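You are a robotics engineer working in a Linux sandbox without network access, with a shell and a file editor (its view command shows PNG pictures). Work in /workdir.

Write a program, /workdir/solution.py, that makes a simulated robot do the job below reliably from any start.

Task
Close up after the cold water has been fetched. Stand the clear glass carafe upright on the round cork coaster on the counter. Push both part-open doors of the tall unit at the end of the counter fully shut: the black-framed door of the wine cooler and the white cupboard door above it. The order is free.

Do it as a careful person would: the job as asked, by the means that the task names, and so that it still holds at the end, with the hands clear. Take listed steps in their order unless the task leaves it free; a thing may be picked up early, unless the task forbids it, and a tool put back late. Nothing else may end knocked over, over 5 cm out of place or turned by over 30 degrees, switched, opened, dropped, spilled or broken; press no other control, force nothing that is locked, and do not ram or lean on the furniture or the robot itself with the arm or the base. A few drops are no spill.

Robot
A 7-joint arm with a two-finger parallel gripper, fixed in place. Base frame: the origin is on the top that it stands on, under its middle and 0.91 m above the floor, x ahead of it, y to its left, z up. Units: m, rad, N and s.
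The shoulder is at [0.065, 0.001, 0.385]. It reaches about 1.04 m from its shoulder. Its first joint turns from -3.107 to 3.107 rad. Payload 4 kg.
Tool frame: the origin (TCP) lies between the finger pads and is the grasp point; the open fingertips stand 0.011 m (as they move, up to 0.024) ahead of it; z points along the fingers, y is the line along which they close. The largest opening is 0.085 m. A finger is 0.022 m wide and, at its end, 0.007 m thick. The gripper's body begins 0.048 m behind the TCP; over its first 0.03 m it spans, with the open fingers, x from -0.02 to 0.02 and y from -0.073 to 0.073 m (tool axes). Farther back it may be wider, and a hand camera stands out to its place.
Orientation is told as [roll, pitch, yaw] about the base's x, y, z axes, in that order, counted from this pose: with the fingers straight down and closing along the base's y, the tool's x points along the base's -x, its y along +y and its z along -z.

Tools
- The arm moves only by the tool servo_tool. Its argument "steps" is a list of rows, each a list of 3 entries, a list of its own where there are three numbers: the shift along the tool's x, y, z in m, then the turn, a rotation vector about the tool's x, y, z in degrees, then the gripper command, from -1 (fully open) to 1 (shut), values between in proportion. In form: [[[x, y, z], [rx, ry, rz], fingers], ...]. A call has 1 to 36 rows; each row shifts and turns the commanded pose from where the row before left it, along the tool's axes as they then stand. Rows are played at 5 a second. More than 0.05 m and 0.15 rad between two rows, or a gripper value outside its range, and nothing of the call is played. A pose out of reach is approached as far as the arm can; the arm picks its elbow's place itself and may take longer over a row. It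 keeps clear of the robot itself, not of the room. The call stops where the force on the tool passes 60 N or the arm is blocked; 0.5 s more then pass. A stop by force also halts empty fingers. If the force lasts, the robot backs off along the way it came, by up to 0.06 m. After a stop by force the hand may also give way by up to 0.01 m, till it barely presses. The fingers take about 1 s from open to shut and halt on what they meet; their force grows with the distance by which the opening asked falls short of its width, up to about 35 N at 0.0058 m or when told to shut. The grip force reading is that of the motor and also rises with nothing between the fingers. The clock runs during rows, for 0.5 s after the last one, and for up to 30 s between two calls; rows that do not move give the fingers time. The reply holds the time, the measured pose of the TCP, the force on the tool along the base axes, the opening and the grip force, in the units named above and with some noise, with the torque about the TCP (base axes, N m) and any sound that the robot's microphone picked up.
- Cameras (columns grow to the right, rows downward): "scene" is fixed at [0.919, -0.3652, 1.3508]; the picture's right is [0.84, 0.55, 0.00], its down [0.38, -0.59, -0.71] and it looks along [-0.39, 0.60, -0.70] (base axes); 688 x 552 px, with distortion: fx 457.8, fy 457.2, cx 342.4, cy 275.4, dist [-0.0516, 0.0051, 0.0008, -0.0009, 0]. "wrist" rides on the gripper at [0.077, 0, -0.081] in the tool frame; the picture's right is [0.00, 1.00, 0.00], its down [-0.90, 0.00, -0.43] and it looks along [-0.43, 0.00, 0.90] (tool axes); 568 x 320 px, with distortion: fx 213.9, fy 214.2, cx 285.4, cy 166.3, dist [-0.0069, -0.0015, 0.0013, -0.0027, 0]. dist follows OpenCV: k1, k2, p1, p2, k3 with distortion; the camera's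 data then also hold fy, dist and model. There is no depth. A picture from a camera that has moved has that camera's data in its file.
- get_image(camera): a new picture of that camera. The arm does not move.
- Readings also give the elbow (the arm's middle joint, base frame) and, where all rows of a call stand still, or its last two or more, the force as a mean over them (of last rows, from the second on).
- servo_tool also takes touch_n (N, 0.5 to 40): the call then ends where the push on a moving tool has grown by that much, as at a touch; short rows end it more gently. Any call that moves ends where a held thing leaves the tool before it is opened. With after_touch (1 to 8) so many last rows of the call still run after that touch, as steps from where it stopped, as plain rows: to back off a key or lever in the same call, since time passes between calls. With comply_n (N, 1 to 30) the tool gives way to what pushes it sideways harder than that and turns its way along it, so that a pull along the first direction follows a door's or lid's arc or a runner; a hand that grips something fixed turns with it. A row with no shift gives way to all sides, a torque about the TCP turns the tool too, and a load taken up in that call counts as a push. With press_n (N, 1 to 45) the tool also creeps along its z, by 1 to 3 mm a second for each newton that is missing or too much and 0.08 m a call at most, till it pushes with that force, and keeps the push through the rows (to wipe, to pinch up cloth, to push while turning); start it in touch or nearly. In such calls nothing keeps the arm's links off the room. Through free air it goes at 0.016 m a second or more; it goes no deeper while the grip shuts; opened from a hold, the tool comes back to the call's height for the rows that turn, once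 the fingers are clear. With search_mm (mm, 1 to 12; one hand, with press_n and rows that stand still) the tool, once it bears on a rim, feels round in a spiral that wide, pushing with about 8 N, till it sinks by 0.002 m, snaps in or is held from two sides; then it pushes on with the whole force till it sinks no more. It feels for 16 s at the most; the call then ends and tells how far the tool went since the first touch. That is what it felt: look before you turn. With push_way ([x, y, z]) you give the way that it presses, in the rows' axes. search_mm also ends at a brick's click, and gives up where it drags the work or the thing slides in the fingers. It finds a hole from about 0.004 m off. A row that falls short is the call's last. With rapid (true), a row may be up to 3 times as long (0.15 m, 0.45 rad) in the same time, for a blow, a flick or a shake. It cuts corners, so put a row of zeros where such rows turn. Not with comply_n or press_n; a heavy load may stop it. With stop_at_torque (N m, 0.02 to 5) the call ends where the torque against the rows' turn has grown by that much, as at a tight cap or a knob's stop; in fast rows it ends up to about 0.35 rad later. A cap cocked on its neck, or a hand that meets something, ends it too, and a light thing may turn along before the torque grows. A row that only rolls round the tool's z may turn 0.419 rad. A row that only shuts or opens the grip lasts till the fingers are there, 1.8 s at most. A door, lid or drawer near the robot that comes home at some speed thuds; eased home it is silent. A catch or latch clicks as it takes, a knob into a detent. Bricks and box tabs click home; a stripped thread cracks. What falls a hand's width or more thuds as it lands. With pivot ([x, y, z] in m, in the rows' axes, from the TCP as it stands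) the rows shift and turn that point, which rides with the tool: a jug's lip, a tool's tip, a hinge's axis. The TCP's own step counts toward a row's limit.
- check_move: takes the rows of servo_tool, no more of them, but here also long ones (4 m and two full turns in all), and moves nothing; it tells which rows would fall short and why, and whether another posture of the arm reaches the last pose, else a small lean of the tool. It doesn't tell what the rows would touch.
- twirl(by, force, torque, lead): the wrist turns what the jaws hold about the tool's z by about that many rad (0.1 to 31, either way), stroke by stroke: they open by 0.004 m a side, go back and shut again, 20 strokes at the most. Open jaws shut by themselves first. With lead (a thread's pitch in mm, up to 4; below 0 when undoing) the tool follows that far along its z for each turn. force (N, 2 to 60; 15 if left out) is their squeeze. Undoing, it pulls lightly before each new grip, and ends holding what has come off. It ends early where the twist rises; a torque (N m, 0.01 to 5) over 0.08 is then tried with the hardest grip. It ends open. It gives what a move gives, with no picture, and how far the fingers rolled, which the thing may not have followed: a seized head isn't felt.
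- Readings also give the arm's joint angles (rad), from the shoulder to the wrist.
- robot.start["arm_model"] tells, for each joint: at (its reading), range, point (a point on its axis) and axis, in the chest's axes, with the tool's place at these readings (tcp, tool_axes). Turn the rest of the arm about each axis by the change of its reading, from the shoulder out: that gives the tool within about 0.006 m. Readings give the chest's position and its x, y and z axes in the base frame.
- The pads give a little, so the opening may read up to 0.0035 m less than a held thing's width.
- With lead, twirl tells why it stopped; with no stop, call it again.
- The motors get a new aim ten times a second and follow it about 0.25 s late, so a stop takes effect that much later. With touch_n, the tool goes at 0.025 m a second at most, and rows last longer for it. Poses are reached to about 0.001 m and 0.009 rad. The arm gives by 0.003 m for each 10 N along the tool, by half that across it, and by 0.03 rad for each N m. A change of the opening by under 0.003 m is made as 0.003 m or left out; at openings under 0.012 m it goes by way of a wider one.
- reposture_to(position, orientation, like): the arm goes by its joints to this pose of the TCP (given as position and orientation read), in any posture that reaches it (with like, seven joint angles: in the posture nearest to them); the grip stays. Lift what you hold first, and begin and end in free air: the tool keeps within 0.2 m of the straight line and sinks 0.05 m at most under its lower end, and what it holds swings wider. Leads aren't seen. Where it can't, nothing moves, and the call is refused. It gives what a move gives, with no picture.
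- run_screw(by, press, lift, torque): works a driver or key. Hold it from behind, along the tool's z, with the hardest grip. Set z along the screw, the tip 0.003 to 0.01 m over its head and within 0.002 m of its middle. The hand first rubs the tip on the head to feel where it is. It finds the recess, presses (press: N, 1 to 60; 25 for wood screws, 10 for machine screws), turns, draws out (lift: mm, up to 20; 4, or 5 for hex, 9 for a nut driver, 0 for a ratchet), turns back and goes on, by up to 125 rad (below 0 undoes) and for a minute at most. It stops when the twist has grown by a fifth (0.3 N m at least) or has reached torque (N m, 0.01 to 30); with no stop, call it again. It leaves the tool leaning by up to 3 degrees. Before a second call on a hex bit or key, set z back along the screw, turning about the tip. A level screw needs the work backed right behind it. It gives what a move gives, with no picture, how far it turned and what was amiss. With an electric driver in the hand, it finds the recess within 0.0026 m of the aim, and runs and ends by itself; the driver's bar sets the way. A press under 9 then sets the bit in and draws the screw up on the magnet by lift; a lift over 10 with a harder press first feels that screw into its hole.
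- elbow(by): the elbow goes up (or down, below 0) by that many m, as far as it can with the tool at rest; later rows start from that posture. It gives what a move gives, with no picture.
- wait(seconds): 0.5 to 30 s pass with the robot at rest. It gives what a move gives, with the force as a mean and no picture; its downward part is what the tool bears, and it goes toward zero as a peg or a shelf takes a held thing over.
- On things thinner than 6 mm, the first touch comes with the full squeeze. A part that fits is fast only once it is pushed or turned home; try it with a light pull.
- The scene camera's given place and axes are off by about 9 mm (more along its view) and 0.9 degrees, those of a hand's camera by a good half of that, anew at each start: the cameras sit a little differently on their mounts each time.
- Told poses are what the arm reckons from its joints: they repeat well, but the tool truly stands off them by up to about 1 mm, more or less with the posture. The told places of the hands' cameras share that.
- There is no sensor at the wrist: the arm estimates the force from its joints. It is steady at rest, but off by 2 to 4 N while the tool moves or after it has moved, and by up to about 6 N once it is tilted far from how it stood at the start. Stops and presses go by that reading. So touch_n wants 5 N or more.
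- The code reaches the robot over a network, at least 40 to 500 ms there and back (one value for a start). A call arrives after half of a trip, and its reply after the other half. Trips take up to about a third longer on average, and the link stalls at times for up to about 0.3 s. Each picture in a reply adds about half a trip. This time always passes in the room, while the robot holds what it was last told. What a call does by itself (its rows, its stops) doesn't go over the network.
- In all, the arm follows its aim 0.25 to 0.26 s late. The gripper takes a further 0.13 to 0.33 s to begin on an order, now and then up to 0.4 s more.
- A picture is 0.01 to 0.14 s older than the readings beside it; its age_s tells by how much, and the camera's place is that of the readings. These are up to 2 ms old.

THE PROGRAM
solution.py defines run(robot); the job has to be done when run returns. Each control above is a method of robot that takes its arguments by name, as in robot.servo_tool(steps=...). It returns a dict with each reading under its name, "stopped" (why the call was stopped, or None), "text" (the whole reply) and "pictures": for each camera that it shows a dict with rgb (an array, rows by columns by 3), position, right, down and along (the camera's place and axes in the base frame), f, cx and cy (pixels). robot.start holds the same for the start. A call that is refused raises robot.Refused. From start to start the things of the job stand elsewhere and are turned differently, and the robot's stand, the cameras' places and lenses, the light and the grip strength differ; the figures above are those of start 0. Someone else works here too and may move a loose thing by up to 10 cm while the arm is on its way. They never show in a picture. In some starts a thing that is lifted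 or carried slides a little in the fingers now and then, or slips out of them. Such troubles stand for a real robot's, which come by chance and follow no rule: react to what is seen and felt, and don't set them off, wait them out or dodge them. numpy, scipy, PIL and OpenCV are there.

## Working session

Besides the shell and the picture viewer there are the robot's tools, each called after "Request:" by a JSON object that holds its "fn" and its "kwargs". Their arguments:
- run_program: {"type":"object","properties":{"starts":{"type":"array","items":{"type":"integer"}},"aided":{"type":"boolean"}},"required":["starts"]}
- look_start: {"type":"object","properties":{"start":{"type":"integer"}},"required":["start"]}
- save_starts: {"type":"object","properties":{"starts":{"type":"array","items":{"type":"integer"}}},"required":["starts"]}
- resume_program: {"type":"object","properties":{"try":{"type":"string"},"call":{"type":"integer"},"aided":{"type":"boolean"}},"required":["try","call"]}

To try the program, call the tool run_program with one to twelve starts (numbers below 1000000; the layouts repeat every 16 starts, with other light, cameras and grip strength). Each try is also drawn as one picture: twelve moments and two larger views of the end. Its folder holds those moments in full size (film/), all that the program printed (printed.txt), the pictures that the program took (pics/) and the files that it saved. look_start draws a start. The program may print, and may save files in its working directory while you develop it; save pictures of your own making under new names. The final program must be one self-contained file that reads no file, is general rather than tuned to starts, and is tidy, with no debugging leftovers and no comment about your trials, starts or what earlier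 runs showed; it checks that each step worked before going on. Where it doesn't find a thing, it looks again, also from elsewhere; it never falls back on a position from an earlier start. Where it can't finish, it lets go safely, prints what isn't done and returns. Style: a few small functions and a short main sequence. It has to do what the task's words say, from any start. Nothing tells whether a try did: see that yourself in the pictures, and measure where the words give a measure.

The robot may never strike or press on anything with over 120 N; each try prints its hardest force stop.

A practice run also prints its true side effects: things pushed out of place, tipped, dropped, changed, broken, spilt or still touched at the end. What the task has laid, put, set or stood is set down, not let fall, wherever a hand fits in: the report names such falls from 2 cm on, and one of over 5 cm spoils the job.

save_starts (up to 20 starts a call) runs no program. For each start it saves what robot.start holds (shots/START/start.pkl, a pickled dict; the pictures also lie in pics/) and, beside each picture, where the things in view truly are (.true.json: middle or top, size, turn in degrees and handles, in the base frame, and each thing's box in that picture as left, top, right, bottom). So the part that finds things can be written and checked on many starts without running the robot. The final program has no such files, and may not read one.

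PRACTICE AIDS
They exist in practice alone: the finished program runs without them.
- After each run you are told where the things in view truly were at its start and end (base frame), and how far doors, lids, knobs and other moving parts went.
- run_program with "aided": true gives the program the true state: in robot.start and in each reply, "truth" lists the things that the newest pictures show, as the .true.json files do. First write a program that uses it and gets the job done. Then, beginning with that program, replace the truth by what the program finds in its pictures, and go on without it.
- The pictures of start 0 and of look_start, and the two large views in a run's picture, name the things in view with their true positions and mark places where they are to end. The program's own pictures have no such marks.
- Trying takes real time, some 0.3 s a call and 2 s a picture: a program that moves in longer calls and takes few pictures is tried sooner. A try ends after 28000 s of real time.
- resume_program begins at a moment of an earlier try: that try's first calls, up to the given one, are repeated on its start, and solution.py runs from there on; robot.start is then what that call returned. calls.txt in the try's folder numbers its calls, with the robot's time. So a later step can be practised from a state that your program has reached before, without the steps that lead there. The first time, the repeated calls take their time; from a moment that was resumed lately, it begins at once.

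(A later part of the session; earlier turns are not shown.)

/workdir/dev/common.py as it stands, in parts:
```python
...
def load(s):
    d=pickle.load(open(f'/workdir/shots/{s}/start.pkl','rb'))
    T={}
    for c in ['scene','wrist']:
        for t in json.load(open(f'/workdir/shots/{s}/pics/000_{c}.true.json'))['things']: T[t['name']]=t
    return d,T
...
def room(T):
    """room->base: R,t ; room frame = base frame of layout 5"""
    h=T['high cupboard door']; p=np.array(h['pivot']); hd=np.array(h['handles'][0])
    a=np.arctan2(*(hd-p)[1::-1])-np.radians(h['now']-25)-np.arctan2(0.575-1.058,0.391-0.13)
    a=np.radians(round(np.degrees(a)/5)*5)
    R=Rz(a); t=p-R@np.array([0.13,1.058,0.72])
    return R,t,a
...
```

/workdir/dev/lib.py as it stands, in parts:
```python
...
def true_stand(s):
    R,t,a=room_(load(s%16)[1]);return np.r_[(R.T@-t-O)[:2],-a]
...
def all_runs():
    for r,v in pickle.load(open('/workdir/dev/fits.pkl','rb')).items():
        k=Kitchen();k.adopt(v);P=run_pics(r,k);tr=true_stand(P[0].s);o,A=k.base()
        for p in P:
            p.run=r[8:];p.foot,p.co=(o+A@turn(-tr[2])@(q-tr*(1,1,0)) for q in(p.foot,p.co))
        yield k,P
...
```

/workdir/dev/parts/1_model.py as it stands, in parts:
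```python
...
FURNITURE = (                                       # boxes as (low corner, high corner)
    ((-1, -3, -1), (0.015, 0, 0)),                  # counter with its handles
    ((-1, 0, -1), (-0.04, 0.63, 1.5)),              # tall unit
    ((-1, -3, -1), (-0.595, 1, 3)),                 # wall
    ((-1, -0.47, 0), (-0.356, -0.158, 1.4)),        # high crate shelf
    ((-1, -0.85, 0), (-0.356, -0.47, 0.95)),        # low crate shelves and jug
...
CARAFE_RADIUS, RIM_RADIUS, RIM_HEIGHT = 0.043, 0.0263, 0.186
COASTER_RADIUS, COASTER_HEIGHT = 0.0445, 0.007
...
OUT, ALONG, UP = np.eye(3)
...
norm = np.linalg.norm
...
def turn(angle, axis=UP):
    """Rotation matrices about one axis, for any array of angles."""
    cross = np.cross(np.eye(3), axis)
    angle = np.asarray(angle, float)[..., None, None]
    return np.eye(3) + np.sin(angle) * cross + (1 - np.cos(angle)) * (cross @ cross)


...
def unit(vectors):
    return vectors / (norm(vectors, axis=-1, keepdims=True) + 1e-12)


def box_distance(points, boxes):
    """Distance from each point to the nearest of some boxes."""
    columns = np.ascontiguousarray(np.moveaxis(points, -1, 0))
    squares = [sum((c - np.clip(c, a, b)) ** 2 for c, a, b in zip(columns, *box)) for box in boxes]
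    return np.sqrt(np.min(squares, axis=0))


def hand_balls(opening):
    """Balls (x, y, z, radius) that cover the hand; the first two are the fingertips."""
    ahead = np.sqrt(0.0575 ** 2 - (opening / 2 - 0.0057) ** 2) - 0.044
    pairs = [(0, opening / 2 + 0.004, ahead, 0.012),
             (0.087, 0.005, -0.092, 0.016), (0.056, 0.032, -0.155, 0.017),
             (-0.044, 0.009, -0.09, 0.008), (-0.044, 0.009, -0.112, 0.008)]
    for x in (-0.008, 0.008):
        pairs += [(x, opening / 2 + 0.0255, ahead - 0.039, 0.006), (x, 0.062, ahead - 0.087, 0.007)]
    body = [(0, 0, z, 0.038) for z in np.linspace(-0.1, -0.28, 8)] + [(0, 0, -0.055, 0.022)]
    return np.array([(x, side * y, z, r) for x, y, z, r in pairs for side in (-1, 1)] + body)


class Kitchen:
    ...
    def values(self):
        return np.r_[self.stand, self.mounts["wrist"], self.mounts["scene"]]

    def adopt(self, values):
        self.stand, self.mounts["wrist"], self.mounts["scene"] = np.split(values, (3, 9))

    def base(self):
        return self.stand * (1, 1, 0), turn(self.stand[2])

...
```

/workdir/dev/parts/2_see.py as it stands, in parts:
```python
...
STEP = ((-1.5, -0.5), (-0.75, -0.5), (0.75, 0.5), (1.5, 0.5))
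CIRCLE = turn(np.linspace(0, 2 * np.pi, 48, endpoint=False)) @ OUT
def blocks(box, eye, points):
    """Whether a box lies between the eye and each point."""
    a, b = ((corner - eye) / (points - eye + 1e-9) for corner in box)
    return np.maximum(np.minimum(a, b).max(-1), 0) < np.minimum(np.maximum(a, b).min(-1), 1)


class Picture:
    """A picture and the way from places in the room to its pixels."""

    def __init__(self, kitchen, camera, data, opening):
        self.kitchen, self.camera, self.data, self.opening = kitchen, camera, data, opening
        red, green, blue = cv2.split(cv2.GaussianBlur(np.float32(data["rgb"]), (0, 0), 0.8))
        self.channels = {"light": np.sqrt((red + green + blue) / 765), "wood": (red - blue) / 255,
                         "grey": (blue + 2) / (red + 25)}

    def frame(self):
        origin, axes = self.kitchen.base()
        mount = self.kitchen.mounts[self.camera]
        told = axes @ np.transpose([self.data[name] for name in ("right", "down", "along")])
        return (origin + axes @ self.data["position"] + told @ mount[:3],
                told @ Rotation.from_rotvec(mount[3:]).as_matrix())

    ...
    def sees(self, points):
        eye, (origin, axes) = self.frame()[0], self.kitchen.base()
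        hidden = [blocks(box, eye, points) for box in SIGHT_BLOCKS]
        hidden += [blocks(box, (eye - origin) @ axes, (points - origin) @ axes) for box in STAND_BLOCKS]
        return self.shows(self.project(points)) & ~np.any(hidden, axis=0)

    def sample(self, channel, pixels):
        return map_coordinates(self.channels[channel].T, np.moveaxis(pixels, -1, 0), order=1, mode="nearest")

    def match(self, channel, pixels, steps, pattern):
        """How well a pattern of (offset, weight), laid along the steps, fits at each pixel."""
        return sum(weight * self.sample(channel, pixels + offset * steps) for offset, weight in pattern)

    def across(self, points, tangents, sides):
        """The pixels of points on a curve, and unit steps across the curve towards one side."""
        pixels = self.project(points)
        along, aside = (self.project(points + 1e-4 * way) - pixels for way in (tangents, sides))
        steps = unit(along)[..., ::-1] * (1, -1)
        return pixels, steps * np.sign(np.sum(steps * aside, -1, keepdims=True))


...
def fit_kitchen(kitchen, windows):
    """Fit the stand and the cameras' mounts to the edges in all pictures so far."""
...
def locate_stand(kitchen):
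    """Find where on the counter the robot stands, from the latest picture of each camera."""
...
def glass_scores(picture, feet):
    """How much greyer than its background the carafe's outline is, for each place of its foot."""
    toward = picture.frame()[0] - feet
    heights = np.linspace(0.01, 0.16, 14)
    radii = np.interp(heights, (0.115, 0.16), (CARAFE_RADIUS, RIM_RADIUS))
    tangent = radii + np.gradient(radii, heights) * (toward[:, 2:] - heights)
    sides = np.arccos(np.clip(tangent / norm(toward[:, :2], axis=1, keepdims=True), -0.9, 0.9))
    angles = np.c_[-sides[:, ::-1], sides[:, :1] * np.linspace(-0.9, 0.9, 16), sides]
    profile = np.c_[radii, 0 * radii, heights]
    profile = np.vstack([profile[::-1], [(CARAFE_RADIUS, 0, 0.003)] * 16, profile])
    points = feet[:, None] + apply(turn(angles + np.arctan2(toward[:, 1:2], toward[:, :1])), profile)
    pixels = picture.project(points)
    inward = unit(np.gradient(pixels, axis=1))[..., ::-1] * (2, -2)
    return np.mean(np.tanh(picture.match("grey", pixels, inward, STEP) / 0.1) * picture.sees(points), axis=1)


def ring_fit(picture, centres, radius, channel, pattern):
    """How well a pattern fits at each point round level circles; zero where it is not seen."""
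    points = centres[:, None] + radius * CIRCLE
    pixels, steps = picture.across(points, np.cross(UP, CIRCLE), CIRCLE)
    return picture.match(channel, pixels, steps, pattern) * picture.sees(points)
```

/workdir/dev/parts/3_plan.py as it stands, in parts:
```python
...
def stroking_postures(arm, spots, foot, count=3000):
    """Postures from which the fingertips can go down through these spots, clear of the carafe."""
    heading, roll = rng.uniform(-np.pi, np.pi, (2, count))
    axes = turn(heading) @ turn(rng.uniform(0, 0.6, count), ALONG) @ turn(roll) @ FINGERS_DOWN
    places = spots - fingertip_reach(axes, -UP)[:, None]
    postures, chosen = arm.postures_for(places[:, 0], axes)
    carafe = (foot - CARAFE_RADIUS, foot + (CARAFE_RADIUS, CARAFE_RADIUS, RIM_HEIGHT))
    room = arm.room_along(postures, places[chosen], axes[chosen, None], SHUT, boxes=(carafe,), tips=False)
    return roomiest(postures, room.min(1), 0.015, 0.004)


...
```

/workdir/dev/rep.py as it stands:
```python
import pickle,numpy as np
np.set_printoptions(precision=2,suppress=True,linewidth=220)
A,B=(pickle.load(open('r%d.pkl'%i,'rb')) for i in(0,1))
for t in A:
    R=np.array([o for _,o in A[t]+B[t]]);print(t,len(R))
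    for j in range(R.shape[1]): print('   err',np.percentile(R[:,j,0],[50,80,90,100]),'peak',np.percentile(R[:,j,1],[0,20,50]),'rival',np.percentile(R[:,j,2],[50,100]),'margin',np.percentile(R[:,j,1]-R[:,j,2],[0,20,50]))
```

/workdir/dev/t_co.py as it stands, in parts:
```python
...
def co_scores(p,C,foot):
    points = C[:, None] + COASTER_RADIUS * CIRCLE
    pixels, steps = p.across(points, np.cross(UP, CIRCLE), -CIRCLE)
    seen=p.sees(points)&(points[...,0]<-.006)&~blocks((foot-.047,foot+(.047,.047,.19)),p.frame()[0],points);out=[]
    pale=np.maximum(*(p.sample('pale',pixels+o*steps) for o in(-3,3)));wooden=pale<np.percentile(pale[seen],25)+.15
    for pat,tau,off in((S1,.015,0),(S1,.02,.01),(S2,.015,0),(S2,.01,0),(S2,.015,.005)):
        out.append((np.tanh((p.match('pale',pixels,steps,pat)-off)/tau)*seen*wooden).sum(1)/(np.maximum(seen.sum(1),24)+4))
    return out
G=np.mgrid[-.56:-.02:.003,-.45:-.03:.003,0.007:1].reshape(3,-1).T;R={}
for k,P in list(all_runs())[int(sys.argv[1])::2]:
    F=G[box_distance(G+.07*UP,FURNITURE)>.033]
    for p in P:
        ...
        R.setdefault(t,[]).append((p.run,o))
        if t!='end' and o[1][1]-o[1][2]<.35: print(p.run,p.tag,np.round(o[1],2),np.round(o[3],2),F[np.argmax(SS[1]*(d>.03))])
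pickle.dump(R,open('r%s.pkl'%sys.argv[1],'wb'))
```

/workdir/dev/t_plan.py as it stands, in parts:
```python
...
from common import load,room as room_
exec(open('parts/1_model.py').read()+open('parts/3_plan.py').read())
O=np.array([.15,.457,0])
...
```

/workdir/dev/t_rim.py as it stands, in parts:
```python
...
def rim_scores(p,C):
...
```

```bash
cd /workdir/dev; python3 - <<'E'
s=open('t_co.py').read()
a=s.index("    pale=np.max");b=s.index("    return out")
s=s[:a]+'''    def F(ch,w,tau):
        r,t=(p.match(ch,pixels,w*st,STEP) for st in(steps,steps[...,::-1]*(1,-1)));n=np.sqrt(r*r+t*t+tau*tau);return r/n,abs(t)/n
    r,t=F('pale',2,.015);r2,t2=F('light',1,.008);r3,t3=F('pale',1.5,.01)
    for f in(r-t,r3-t3,r-t+.5*(abs(r2)-t2),r**3,r**3+.5*(r2**2-t2**2)):
        out.append((f*seen).sum(1)/(seen.sum(1)+20))
'''+s[b:]
s=s.replace("o[1][1]-o[1][2]<.35","o[2][1]-o[2][2]<.25").replace("np.round(o[1],2),np.round(o[3],2)","np.round(o[2],2),np.round(o[4],2)").replace("SS[1]","SS[2]")
open('t_co.py','w').write(s)
E
export OMP_NUM_THREADS=1; (python3 t_co.py 0 & python3 t_co.py 1; wait); python3 rep.py
```

```text
009_start0 view0 [3.53 0.46 0.34] [3.53 0.55 0.37] [-0.173 -0.159  0.007]
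009_start2 view0 [1.13 0.63 0.4 ] [1.13 0.69 0.42] [-0.431 -0.105  0.007]
010_start11 view [1.39 0.52 0.28] [1.39 0.59 0.37] [-0.248 -0.177  0.007]
010_start6 view0 [3.45 0.67 0.5 ] [3.15 0.76 0.54] [-0.404 -0.084  0.007]
010_start8 view [310.27   0.38   0.43] [310.27   0.42   0.48] [-0.098 -0.414  0.007]
014_start31 view2 [3.81 0.49 0.44] [3.42 0.55 0.53] [-0.098 -0.411  0.007]
014_start31 view3 [1.99 0.57 0.47] [1.99 0.59 0.55] [-0.095 -0.414  0.007]
014_start55 view2 [317.44   0.43   0.48] [312.28   0.46   0.55] [-0.098 -0.363  0.007]
014_start55 view3 [317.44   0.48   0.49] [312.28   0.53   0.56] [-0.098 -0.363  0.007]
009_start3 view2 [0.99 0.51 0.3 ] [0.99 0.56 0.39] [-0.236 -0.297  0.007]
009_start3 view [175.51   0.     0.34] [174.92   0.     0.4 ] [-0.236 -0.297  0.007]
010_start12 view0 [0.9  0.51 0.41] [0.9  0.61 0.47] [-0.077 -0.405  0.007]
010_start5 view0 [4.61 0.59 0.41] [4.88 0.68 0.48] [-0.077 -0.45   0.007]
010_start7 view0 [173.45   0.51   0.53] [3.18 0.59 0.58] [-0.428 -0.063  0.007]
010_start7 view2 [3.18 0.59 0.42] [3.18 0.67 0.45] [-0.431 -0.06   0.007]
010_start7 view [3.18 0.63 0.43] [3.18 0.71 0.5 ] [-0.431 -0.06   0.007]
010_start9 view [244.69   0.13   0.29] [244.69   0.13   0.33] [-0.263 -0.324  0.007]
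014_start30 view2 [2.58 0.71 0.47] [2.58 0.78 0.55] [-0.098 -0.411  0.007]
014_start45 view2 [2.14 0.4  0.39] [2.17 0.53 0.45] [-0.116 -0.396  0.007]
014_start45 view3 [2.1  0.49 0.36] [2.1  0.61 0.39] [-0.068 -0.255  0.007]
014_start69 view2 [0.4  0.54 0.35] [0.4  0.62 0.39] [-0.32  -0.057  0.007]
015_start41 view3 [2.07 0.6  0.43] [2.07 0.65 0.5 ] [-0.104 -0.405  0.007]
015_start41 view4 [4.53 0.59 0.45] [4.53 0.62 0.5 ] [-0.104 -0.405  0.007]
015_start73 view3 [3.58 0.56 0.34] [3.58 0.65 0.37] [-0.131 -0.183  0.007]
far 32
   err [  2.43   3.88   5.21 171.54] peak [0.29 0.37 0.48] rival [0.31 0.41] margin [-0.06  0.08  0.16]
   err [  2.23   3.76   5.21 173.45] peak [0.28 0.36 0.49] rival [0.3  0.39] margin [-0.02  0.1   0.19]
   err [  2.2    3.57   4.6  317.44] peak [0.4  0.51 0.62] rival [0.43 0.53] margin [-0.04  0.1   0.24]
   err [  2.2    3.76   5.21 171.54] peak [0.35 0.44 0.53] rival [0.37 0.45] margin [-0.05  0.08  0.17]
   err [  2.34   3.52   4.44 312.28] peak [0.46 0.6  0.69] rival [0.49 0.58] margin [-0.08  0.12  0.26]
near 28
   err [  2.23   4.29  58.26 312.16] peak [0.   0.36 0.44] rival [0.22 0.35] margin [-0.21  0.11  0.23]
   err [  2.36   3.37  63.5  366.01] peak [0.   0.38 0.46] rival [0.2  0.34] margin [-0.19  0.14  0.27]
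   err [  2.52   3.37  56.22 310.27] peak [0.   0.54 0.65] rival [0.3  0.43] margin [-0.34  0.22  0.35]
   err [  2.52   3.23  55.81 302.02] peak [0.   0.43 0.52] rival [0.27 0.38] margin [-0.25  0.13  0.24]
   err [  2.69   3.26  54.92 310.27] peak [0.   0.64 0.73] rival [0.35 0.5 ] margin [-0.4   0.22  0.37]
end 10
   err [204.42 281.56 293.69 335.13] peak [0.   0.   0.04] rival [0.22 0.3 ] margin [-0.3  -0.2  -0.16]
   err [206.1  281.56 293.69 335.13] peak [0. 0. 0.] rival [0.21 0.3 ] margin [-0.3  -0.22 -0.17]
   err [199.51 274.8  280.62 289.09] peak [0.   0.   0.08] rival [0.28 0.42] margin [-0.42 -0.25 -0.19]
   err [197.24 240.73 290.81 330.89] peak [0.   0.   0.05] rival [0.25 0.34] margin [-0.34 -0.23 -0.2 ]
   err [161.14 212.96 226.74 286.35] peak [0.   0.01 0.09] rival [0.33 0.5 ] margin [-0.5  -0.3  -0.26]
```

```bash
cd /workdir/dev; python3 - <<'E'
s=open('t_co.py').read()
a=s.index("    seen=p.sees");b=s.index("    def F")
s=s[:a]+'''    both=np.array([points-.012*CIRCLE,points+.012*CIRCLE])
    seen=(p.sees(both)&~blocks((foot-.045,foot+(.045,.045,.19)),p.frame()[0],both)).all(0)&(points[...,0]<-.006);out=[]
'''+s[b:]
s=s.replace("F=G[box_distance(G+.07*UP,FURNITURE)>.033]","F=G[(box_distance(G+.07*UP,FURNITURE)>.038)&(norm(G-k.base()[0],axis=1)>.14)]")
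open('t_co.py','w').write(s)
E
export OMP_NUM_THREADS=1; (python3 t_co.py 0 & python3 t_co.py 1; wait); python3 rep.py
```

```text
010_start11 view [2.29 0.46 0.28] [2.29 0.54 0.29] [-0.248 -0.183  0.007]
010_start4 view [2.44 0.43 0.29] [2.44 0.47 0.36] [-0.044 -0.324  0.007]
010_start8 view [293.58   0.     0.17] [293.92   0.     0.29] [-0.332 -0.078  0.007]
014_start55 view2 [1.71 0.43 0.27] [1.71 0.46 0.28] [-0.425 -0.069  0.007]
014_start55 view3 [1.71 0.48 0.29] [1.71 0.53 0.3 ] [-0.425 -0.063  0.007]
009_start3 view2 [0.99 0.41 0.22] [2.18 0.47 0.24] [-0.383 -0.12   0.007]
009_start3 view [348.85   0.     0.24] [352.59   0.     0.23] [-0.383 -0.12   0.007]
010_start7 view0 [3.18 0.51 0.27] [3.18 0.59 0.28] [-0.425 -0.069  0.007]
010_start9 view [170.64   0.     0.17] [186.1    0.     0.26] [-0.203 -0.204  0.007]
014_start45 view2 [2.14 0.4  0.19] [2.17 0.53 0.28] [-0.041 -0.333  0.007]
far 32
   err [2.42 3.49 3.89 5.24] peak [0.29 0.38 0.47] rival [0.16 0.26] margin [0.1  0.23 0.29]
   err [2.15 3.4  3.79 5.24] peak [0.28 0.38 0.48] rival [0.15 0.23] margin [0.12 0.21 0.32]
   err [2.13 3.4  3.57 4.61] peak [0.4  0.52 0.62] rival [0.22 0.29] margin [0.16 0.31 0.42]
   err [2.11 3.4  3.79 5.24] peak [0.35 0.44 0.53] rival [0.2  0.29] margin [0.12 0.25 0.32]
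   err [2.2  3.37 3.57 4.88] peak [0.46 0.59 0.69] rival [0.29 0.36] margin [0.19 0.33 0.4 ]
near 28
   err [  2.29   4.17  30.76 348.85] peak [0.   0.32 0.43] rival [0.13 0.23] margin [-0.16  0.18  0.29]
   err [  2.36   3.18  54.97 355.2 ] peak [0.   0.33 0.45] rival [0.13 0.21] margin [-0.19  0.17  0.31]
   err [  2.44   3.15  54.76 348.85] peak [0.   0.48 0.63] rival [0.21 0.31] margin [-0.24  0.23  0.41]
   err [  2.36   3.1   39.5  220.85] peak [0.   0.36 0.51] rival [0.2  0.26] margin [-0.18  0.17  0.3 ]
   err [  2.44   3.1   58.11 352.59] peak [0.   0.55 0.73] rival [0.3  0.36] margin [-0.29  0.26  0.41]
end 10
   err [ 48.43 115.13 173.66 213.58] peak [0. 0. 0.] rival [0.15 0.22] margin [-0.19 -0.18 -0.14]
   err [ 48.67 111.56 157.61 213.58] peak [0. 0. 0.] rival [0.16 0.21] margin [-0.19 -0.18 -0.15]
   err [ 49.57 159.19 189.88 213.58] peak [0. 0. 0.] rival [0.25 0.32] margin [-0.3  -0.27 -0.22]
   err [114.76 150.32 158.85 181.36] peak [0. 0. 0.] rival [0.2  0.28] margin [-0.23 -0.21 -0.19]
   err [124.32 199.03 273.63 308.72] peak [0. 0. 0.] rival [0.28 0.39] margin [-0.34 -0.31 -0.27]
```

```bash
cd /workdir/dev; python3 - <<'E'
p='parts/2_see.py';s=open(p).read()
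s=s[:s.index('def ring_fit')]+'''def rim_scores(picture, feet):
    """How much of a thin dark or bright ring lies where the rim would be, for each place of the foot."""
    points = feet[:, None] + RIM_HEIGHT * UP + RIM_RADIUS * CIRCLE
    pixels, steps = picture.across(points, np.cross(UP, CIRCLE), CIRCLE)
    steps *= 1 + 0.35 / norm(points - picture.frame()[0], axis=-1, keepdims=True)
    lights = [picture.sample("light", pixels + side * steps) for side in (0, -1, 1)]
    return mean_of_seen(np.tanh(abs(lights[0] - np.median(lights, axis=0)) / 0.06), picture.sees(points), 6)


def carafe_scores(picture, feet):
    return rim_scores(picture, feet) + 0.7 * glass_scores(picture, feet)


def coaster_scores(picture, centres, foot):
    """How clearly a pale disc stands out from the wood at each place, leaving out the carafe."""
    points = centres[:, None] + COASTER_RADIUS * CIRCLE
    pixels, steps = picture.across(points, np.cross(UP, CIRCLE), -CIRCLE)
    band = np.array([points - 0.012 * CIRCLE, points + 0.012 * CIRCLE])
    seen = np.all(picture.sees(band) & ~blocks(carafe_box(foot), picture.frame()[0], band), axis=0)

    def slopes(channel, width, noise):
        inward, sideways = (picture.match(channel, pixels, width * way, STEP) for way in (steps, square_to(steps)))
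        return np.array([inward, abs(sideways)]) / np.sqrt(inward ** 2 + sideways ** 2 + noise ** 2)

    pale, light = slopes("pale", 2, 0.015), abs(slopes("light", 1, 0.008))
    return mean_of_seen(pale[0] - pale[1] + (light[0] - light[1]) / 2, seen & (points @ OUT < -0.006), 20)


def mean_of_seen(values, seen, doubt):
    """A mean over the points that are seen, made smaller where they are few."""
    return np.sum(values * seen, axis=-1) / (seen.sum(-1) + doubt)


def grid(centre, spans, step):
    axes = [step * np.arange(-(span // step), span // step + 1) for span in spans]
    return centre + np.stack(np.meshgrid(*axes), -1).reshape(-1, 3)


def best_place(scores_of, places, spans=(0.004, 0.004, 0)):
    """The place near one of these that scores best, and its score."""
    scores = np.concatenate([scores_of(part) for part in np.array_split(places, len(places) // 2000 + 1)])
    places = grid(places[scores.argmax()], spans, 0.0007)
    scores = scores_of(places)
    return places[scores.argmax()], scores.max()


def counter_places(kitchen):
    """Places on the counter between the robot and the tall unit where a thing has room."""
    places = grid((-0.29, -0.24, 0), (0.275, 0.21, 0), 0.003)
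    clear = box_distance(places + 0.07 * UP, FURNITURE) > 0.038
    return places[clear & (norm(places - kitchen.base()[0], axis=1) > 0.14)]
'''
s=s.replace('''"grey": (blue + 2) / (red + 25)}''','''"grey": (blue + 2) / (red + 25), "pale": (green + 0.4 * blue + 20) / (red + 25)}''')
s=s.replace("steps = unit(along)[..., ::-1] * (1, -1)","steps = square_to(unit(along))").replace("inward = unit(np.gradient(pixels, axis=1))[..., ::-1] * (2, -2)","inward = 2 * square_to(unit(np.gradient(pixels, axis=1)))")
s=s.replace('''class Picture:''','''def square_to(steps):
    return steps[..., ::-1] * (1, -1)


class Picture:''')
open(p,'w').write(s)
p='parts/1_model.py';s=open(p).read()
s=s.replace('''def hand_balls''','''def carafe_box(foot):
    return foot - 0.045, foot + (0.045, 0.045, 0.19)


def hand_balls''')
open(p,'w').write(s)
p='parts/3_plan.py';s=open(p).read()
s=s.replace('''    carafe = (foot - CARAFE_RADIUS, foot + (CARAFE_RADIUS, CARAFE_RADIUS, RIM_HEIGHT))
''','').replace("boxes=(carafe,)","boxes=(carafe_box(foot),)")
open(p,'w').write(s)
E
cat > t_sub.py <<'E'
from lib import *
R={}
for k,P in list(all_runs())[int(sys.argv[1])::2]:
    H=[p for p in P if p.tag=='hover'];tr=true_stand(P[0].s)
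    if not H: continue
    o,A=k.base();fb=(H[0].foot-o)@A
    V={p.tag:p for p in P if p.camera=='wrist' and p.tag[:4]=='view' and len(p.tag)==5}
    k.pictures=P[:2];locate_stand(k);v0=k.values()
    def err():
        p=np.array([-.2,-.05,0]);o,A=k.base();return abs(o+A@turn(-tr[2])@(p-tr*(1,1,0))-p)[:2]*1000
    for name,seq in(('0',['view0']),('1',['view1']),('10',['view1','view0']),('02',['view0','view2'])):
        k.adopt(v0);k.pictures=P[:2]
        for t in seq: k.pictures.append(V[t]);fit_kitchen(k,(12,6,3))
        e=err();k.pictures.append(H[0]);fit_kitchen(k,(12,6,3));e2=err();o,A=k.base();f=o+A@fb
        q,sc=best_place(lambda F:carafe_scores(H[0],F),grid(f,(.02,.02,0),.002))
        R.setdefault(name,[]).append((P[0].run,[(e[0],e[1],0),(e2[0],e2[1],0),(norm(q-f)*1000,sc,0)]))
pickle.dump(R,open('r%s.pkl'%sys.argv[1],'wb'))
E
export OMP_NUM_THREADS=1; (python3 t_sub.py 0 & python3 t_sub.py 1; wait); python3 - <<'E'
import pickle,numpy as np
np.set_printoptions(precision=1,suppress=True,linewidth=220)
A,B=(pickle.load(open('r%d.pkl'%i,'rb')) for i in(0,1))
for t in A:
    R=np.array([o for _,o in A[t]+B[t]]);print(t,'x',R[:,0,0],'y',R[:,0,1]);print('  +hover x',R[:,1,0],'y',R[:,1,1],'rim',R[:,2,0])
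E
```

```text
0 x [0.6 1.4 2.9 0.3 0.8 1.4 0.6 0.  0.1 0.6 0.6] y [1.9 2.1 1.4 0.1 1.1 0.9 0.6 0.1 0.6 0.5 0.6]
  +hover x [0.1 0.3 0.8 0.4 0.9 0.7 0.4 0.5 1.  1.7 0.4] y [1.3 0.3 1.6 0.3 1.8 0.8 0.2 0.8 0.4 0.9 0.1] rim [1.  0.  1.  0.7 2.  1.4 0.7 1.8 0.  0.7 0. ]
1 x [1.6 0.7 6.  0.1 0.9 1.9 1.1 0.3 0.5 2.6 1.4] y [0.7 0.8 3.2 0.6 1.1 0.1 1.2 0.2 0.9 1.4 0.3]
  +hover x [0.9 0.2 1.3 0.1 0.2 1.6 0.9 0.7 0.7 1.8 1.1] y [0.2 0.5 0.6 0.6 1.5 0.4 0.6 0.1 0.8 0.6 0.1] rim [1.5 1.  2.1 1.5 2.1 2.1 0.7 2.1 1.5 0.7 0. ]
10 x [1.3 0.1 0.2 0.  0.5 1.9 0.6 0.2 0.  0.9 0.6] y [0.3 0.4 1.4 0.4 1.4 0.2 0.7 0.2 0.4 0.4 0.1]
  +hover x [1.1 0.1 0.1 0.1 0.6 1.6 1.1 0.3 0.8 1.5 0.6] y [0.4 0.2 1.1 0.5 1.5 0.5 0.4 0.5 0.6 0.9 0.1] rim [1.  0.7 2.  1.  2.  2.4 1.3 1.  0.7 0.7 0. ]
02 x [0.1 0.3 0.8 0.5 0.7 2.1 1.  0.3 0.2 0.9 0.5] y [1.3 0.5 0.9 0.3 1.9 0.2 0.2 0.9 0.2 1.3 0.1]
  +hover x [0.2 0.2 0.4 0.3 1.1 1.9 1.  0.4 1.1 1.2 0.5] y [1.2 0.4 0.8 0.4 2.3 0.1 0.1 1.  0.7 1.4 0. ] rim [1.5 0.7 1.  1.  0.9 1.4 1.3 1.5 1.6 0.7 0. ]
```

```bash
cd /workdir/dev; ls; wc -l parts/*; cat parts/1_model.py
```

```text
a.py
b.py
c.py
cal.pkl
cal2.pkl
coarse0.pkl
coarse48.pkl
common.py
d.py
dev1.py
dev2.py
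dev3.py
dev4.py
dev5.py
dev6.py
dev7.py
e.py
f.py
fake.py
fits.pkl
g.py
h.py
head_aided.py
i.py
ik.pkl
j.py
k.py
kin.py
lib.py
log.pkl
m_scene0.png
m_scene1.png
m_scene2.png
m_scene3.png
m_wrist.png
mkset.py
mont.py
o1
o2
parts
r0.pkl
r1.pkl
rep.py
show.py
show2.py
survey.py
t_car.py
t_co.py
t_co0.py
t_coarse.py
t_door.py
t_e2.py
t_model.py
t_ov.py
t_ov2.py
t_plan.py
t_rim.py
t_sub.py
tail_aided1.py
tail_v.py
tr.py
x.py
z.png
z2.png
  225 parts/1_model.py
  255 parts/2_see.py
  237 parts/3_plan.py
   66 parts/4_move.py
  783 total
"""Push the wine cooler and cupboard doors shut and stand the carafe on the coaster.

All places are in the room frame: its origin is the corner where the counter's front
edge meets the tall unit, x points out into the room, y along the counter towards the
unit and z up. The constants are sizes of the furniture and of the robot. Where the
robot stands, how far the doors are open and where carafe and coaster are is measured.
"""
from collections import namedtuple

import cv2
import numpy as np
from scipy.ndimage import map_coordinates, maximum_filter
from scipy.optimize import least_squares
from scipy.spatial import cKDTree
from scipy.spatial.transform import Rotation

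Door = namedtuple("Door", "name hinge leaf handle push_heights shade")
DOORS = (
    Door("wine cooler door", (-0.011, 0.590, 0), ((-0.045, -0.585, -0.81), (0, 0, 0.652)),
         ((0, -0.565, -0.05), (0.045, -0.545, 0.33)), (0.42, 0.61), 1),
    Door("cupboard door", (-0.020, 0.601, 0), ((-0.018, -0.595, 0.72), (0, 0, 1.33)),
         ((0, -0.556, 0.74), (0.04, -0.54, 0.92)), (0.75, 1.0), -1),
)
FURNITURE = (                                       # boxes as (low corner, high corner)
    ((-1, -3, -1), (0.015, 0, 0)),                  # counter with its handles
    ((-1, 0, -1), (-0.04, 0.63, 1.5)),              # tall unit
    ((-1, -3, -1), (-0.595, 1, 3)),                 # wall
    ((-1, -0.47, 0), (-0.356, -0.158, 1.4)),        # high crate shelf
    ((-1, -0.85, 0), (-0.356, -0.47, 0.95)),        # low crate shelves and jug
    ((-1, -3, 0), (-0.05, -0.6, 0.36)),             # kettle and appliances
)
WORKTOP = ((-0.6, -0.4, 0), (0, 0, 0.19))           # room that the carafe may take up
PLATE = ((-0.0894, -0.13, 0), (0.1207, 0.216, 0.101))  # the robot's stand, in its base frame
PLATE_UNDERSIDE = 0.0685
MAST_HEAD = ((-0.075, 0.115, 0.8), (0.025, 0.235, 0.9))
POSTS = (((-0.054, 0.17), 0.85, 0.03), ((0.06, 0), 0.39, 0.07))  # place, height, radius

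CARAFE_RADIUS, RIM_RADIUS, RIM_HEIGHT = 0.043, 0.0263, 0.186
COASTER_RADIUS, COASTER_HEIGHT = 0.0445, 0.007
WIDE, AROUND_NECK, ON_NECK, SHUT = 0.085, 0.07, 0.048, 0.0  # finger openings
CARRY_HEIGHT = 0.016
CAMERA_PLACE = np.array([0.077, 0, -0.081])         # wrist camera, in the tool frame
CAMERA_AXES = np.array([[0, 1, 0], [-0.9022, 0, -0.4313], [-0.4313, 0, 0.9022]]).T
FINGERS_DOWN = np.diag([-1.0, 1, -1])
OUT, ALONG, UP = np.eye(3)

rng = np.random.default_rng(0)
norm = np.linalg.norm


class Trouble(Exception):
    """A step did not work out."""


# ---------------------------------------------------------------- geometry

def turn(angle, axis=UP):
    """Rotation matrices about one axis, for any array of angles."""
    cross = np.cross(np.eye(3), axis)
    angle = np.asarray(angle, float)[..., None, None]
    return np.eye(3) + np.sin(angle) * cross + (1 - np.cos(angle)) * (cross @ cross)


def apply(axes, vectors):
    return np.einsum("...ij,...j->...i", axes, vectors)


def unit(vectors):
    return vectors / (norm(vectors, axis=-1, keepdims=True) + 1e-12)


def box_distance(points, boxes):
    """Distance from each point to the nearest of some boxes."""
    columns = np.ascontiguousarray(np.moveaxis(points, -1, 0))
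    squares = [sum((c - np.clip(c, a, b)) ** 2 for c, a, b in zip(columns, *box)) for box in boxes]
    return np.sqrt(np.min(squares, axis=0))


def carafe_box(foot):
    return foot - 0.045, foot + (0.045, 0.045, 0.19)


def hand_balls(opening):
    """Balls (x, y, z, radius) that cover the hand; the first two are the fingertips."""
    ahead = np.sqrt(0.0575 ** 2 - (opening / 2 - 0.0057) ** 2) - 0.044
    pairs = [(0, opening / 2 + 0.004, ahead, 0.012),
             (0.087, 0.005, -0.092, 0.016), (0.056, 0.032, -0.155, 0.017),
             (-0.044, 0.009, -0.09, 0.008), (-0.044, 0.009, -0.112, 0.008)]
    for x in (-0.008, 0.008):
        pairs += [(x, opening / 2 + 0.0255, ahead - 0.039, 0.006), (x, 0.062, ahead - 0.087, 0.007)]
    body = [(0, 0, z, 0.038) for z in np.linspace(-0.1, -0.28, 8)] + [(0, 0, -0.055, 0.022)]
    return np.array([(x, side * y, z, r) for x, y, z, r in pairs for side in (-1, 1)] + body)


class Kitchen:
    """What has been measured of the room: the robot's stand, the doors, the camera mounts."""

    def __init__(self):
        self.stand = np.zeros(3)                    # x, y and heading of the base frame
        self.mounts = {"wrist": np.zeros(6), "scene": np.zeros(6)}
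        self.angles = {}
        self.pictures = []

    def values(self):
        return np.r_[self.stand, self.mounts["wrist"], self.mounts["scene"]]

    def adopt(self, values):
        self.stand, self.mounts["wrist"], self.mounts["scene"] = np.split(values, (3, 9))

    def base(self):
        return self.stand * (1, 1, 0), turn(self.stand[2])

    def distance(self, points, boxes=(), angles=None):
        """Distance from points to the furniture, the doors, the stand and further boxes."""
        origin, axes = self.base()
        local = (points - origin) @ axes
        found = [box_distance(points, FURNITURE + boxes), box_distance(local, (PLATE, MAST_HEAD))]
        for place, height, radius in POSTS:
            found.append(box_distance(local, [((*place, 0), (*place, height))]) - radius)
        for door, angle in {**self.angles, **(angles or {})}.items():
            local = apply(turn(-angle), points - door.hinge)
            found.append(box_distance(local, (door.leaf, door.handle)))
        return np.min(found, axis=0)


class Arm:
    """Kinematics in the room frame; a posture is seven joint angles, in arrays of any shape."""

    def __init__(self, start, kitchen):
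        model, chest = start["arm_model"], np.array(start["chest position"])
        self.kitchen = kitchen
        self.at = np.array(model["at"])
        self.low, self.high = np.transpose(model["range"])
        self.points = model["point"] + chest
        self.axes = unit(np.array(model["axis"]))
        self.tcp = model["tcp"] + chest
        self.tool = Rotation.from_matrix(np.transpose(model["tool_axes"])).as_matrix()
        shoulder, elbow, wrist = self.points[[1, 3, 5]]
        balls = [(2, p, 0.058) for p in np.linspace(shoulder, elbow, 9)[4:]]
        balls += [(2, elbow + side * self.axes[3], 0.058) for side in (-0.03, 0.03)]
        balls += zip([3] * 7, np.linspace(elbow, wrist, 9)[1:8], np.linspace(0.058, 0.042, 7))
        balls += [(4, wrist + side * self.axes[5], 0.04) for side in (-0.02, 0.02)]
        self.links, self.centres, self.radii = map(np.array, zip(*balls))

    def frames(self, postures):
        """How each link is turned and shifted from where the model has it."""
        shift, axes = self.kitchen.base()
        turns, shifts = [], []
        for i, (point, axis) in enumerate(zip(self.points, self.axes)):
            joint = axes @ point + shift
            axes = axes @ turn(postures[..., i] - self.at[i], axis)
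            shift = joint - axes @ point
            turns.append(axes)
            shifts.append(shift)
        return np.stack(turns, -3), np.stack(shifts, -2)

    def pose(self, postures):
        return self.pose_and_jacobian(postures)[:2]

    def pose_and_jacobian(self, postures):
        turns, shifts = self.frames(postures)
        place = turns[..., 6, :, :] @ self.tcp + shifts[..., 6, :]
        axes = apply(turns, self.axes)
        levers = place[..., None, :] - apply(turns, self.points) - shifts
        jacobian = np.concatenate([np.cross(axes, levers), axes], -1).swapaxes(-1, -2)
        return place, turns[..., 6, :, :] @ self.tool, jacobian

    @staticmethod
    def least_motion(jacobian, twist):
        square = jacobian @ jacobian.swapaxes(-1, -2) + 1e-6 * np.eye(6)
        return (jacobian.swapaxes(-1, -2) @ np.linalg.solve(square, twist[..., None]))[..., 0]

    def solve(self, postures, places, axes, rounds):
        """Move postures to tool poses as the robot does; also tells which of them arrive."""
        for _ in range(rounds):
            place, tool, jacobian = self.pose_and_jacobian(postures)
            spin = np.cross(tool, axes, axis=-2).sum(-1) / 2
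            step = self.least_motion(jacobian, np.concatenate([places - place, spin], -1))
            size = norm(step, axis=-1)
            postures = postures + step / np.maximum(1, size / 0.6)[..., None]
        return postures, (size < 0.01) & (norm(tool - axes, axis=(-2, -1)) < 0.1)

    def postures_for(self, places, axes):
        """A random posture for each pose that has one, and the indices of those poses."""
        seeds = rng.uniform(self.low, self.high, (len(places), 7))
        postures, arrived = self.solve(seeds, places, axes, 25)
        postures = (postures + np.pi) % (2 * np.pi) - np.pi
        chosen = np.flatnonzero(arrived & (self.strain(postures) < 0.95))
        return postures[chosen], chosen

    def trace(self, postures, places, axes):
        """The postures along tool paths (path, step, ...), and which paths can be followed."""
        steps, possible = [], np.ones(len(places), bool)
        axes = np.broadcast_to(axes, places.shape + (3,))
        for i in range(places.shape[1]):
            postures, arrived = self.solve(postures, places[:, i], axes[:, i], 3)
            possible &= arrived
            steps.append(postures)
        return np.stack(steps, 1), possible

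    def strain(self, postures):
        """Above 1 where the arm is nearly singular or would steer away from a joint limit."""
        jacobian = self.pose_and_jacobian(postures)[2]
        relief = np.clip(postures, self.low + 0.45, self.high - 0.45) - postures
        drift = norm(relief - self.least_motion(jacobian, apply(jacobian, relief)), axis=-1)
        agility = np.sqrt(abs(np.linalg.det(jacobian @ jacobian.swapaxes(-1, -2))))
        return np.max([abs(relief).max(-1) / 0.37, drift / 0.09, 2 - agility / 0.015], axis=0)

    def clearance(self, postures, opening, boxes=(), angles=None, strain=1.0, tips=True):
        """Free room round the arm; postures with more than that strain have none."""
        hand = hand_balls(opening)[0 if tips else 2:]
        turns, shifts = self.frames(postures)
        links = np.r_[self.links, [6] * len(hand)]
        centres = np.vstack([self.centres, self.tcp + hand[:, :3] @ self.tool.T])
        balls = apply(turns[..., links, :, :], centres) + shifts[..., links, :]
        room = self.kitchen.distance(balls, boxes, angles) - np.r_[self.radii, hand[:, 3]]
        own = norm(balls[..., links == 6, :] - balls[..., :1, :], axis=-1) - hand[:, 3] - 0.09
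        spare_reach = 0.09 * postures[..., 3:4] ** 2
        least = np.concatenate([room, own, spare_reach], -1).min(-1)
        return np.where(self.strain(postures) < strain, least, -1.0)

    def room_along(self, postures, places, axes, opening, **options):
        """The clearance at each step of tool paths; there is none on paths out of reach."""
        traced, possible = self.trace(postures, places, axes)
        return np.where(possible[:, None], self.clearance(traced, opening, **options), -1.0)
```

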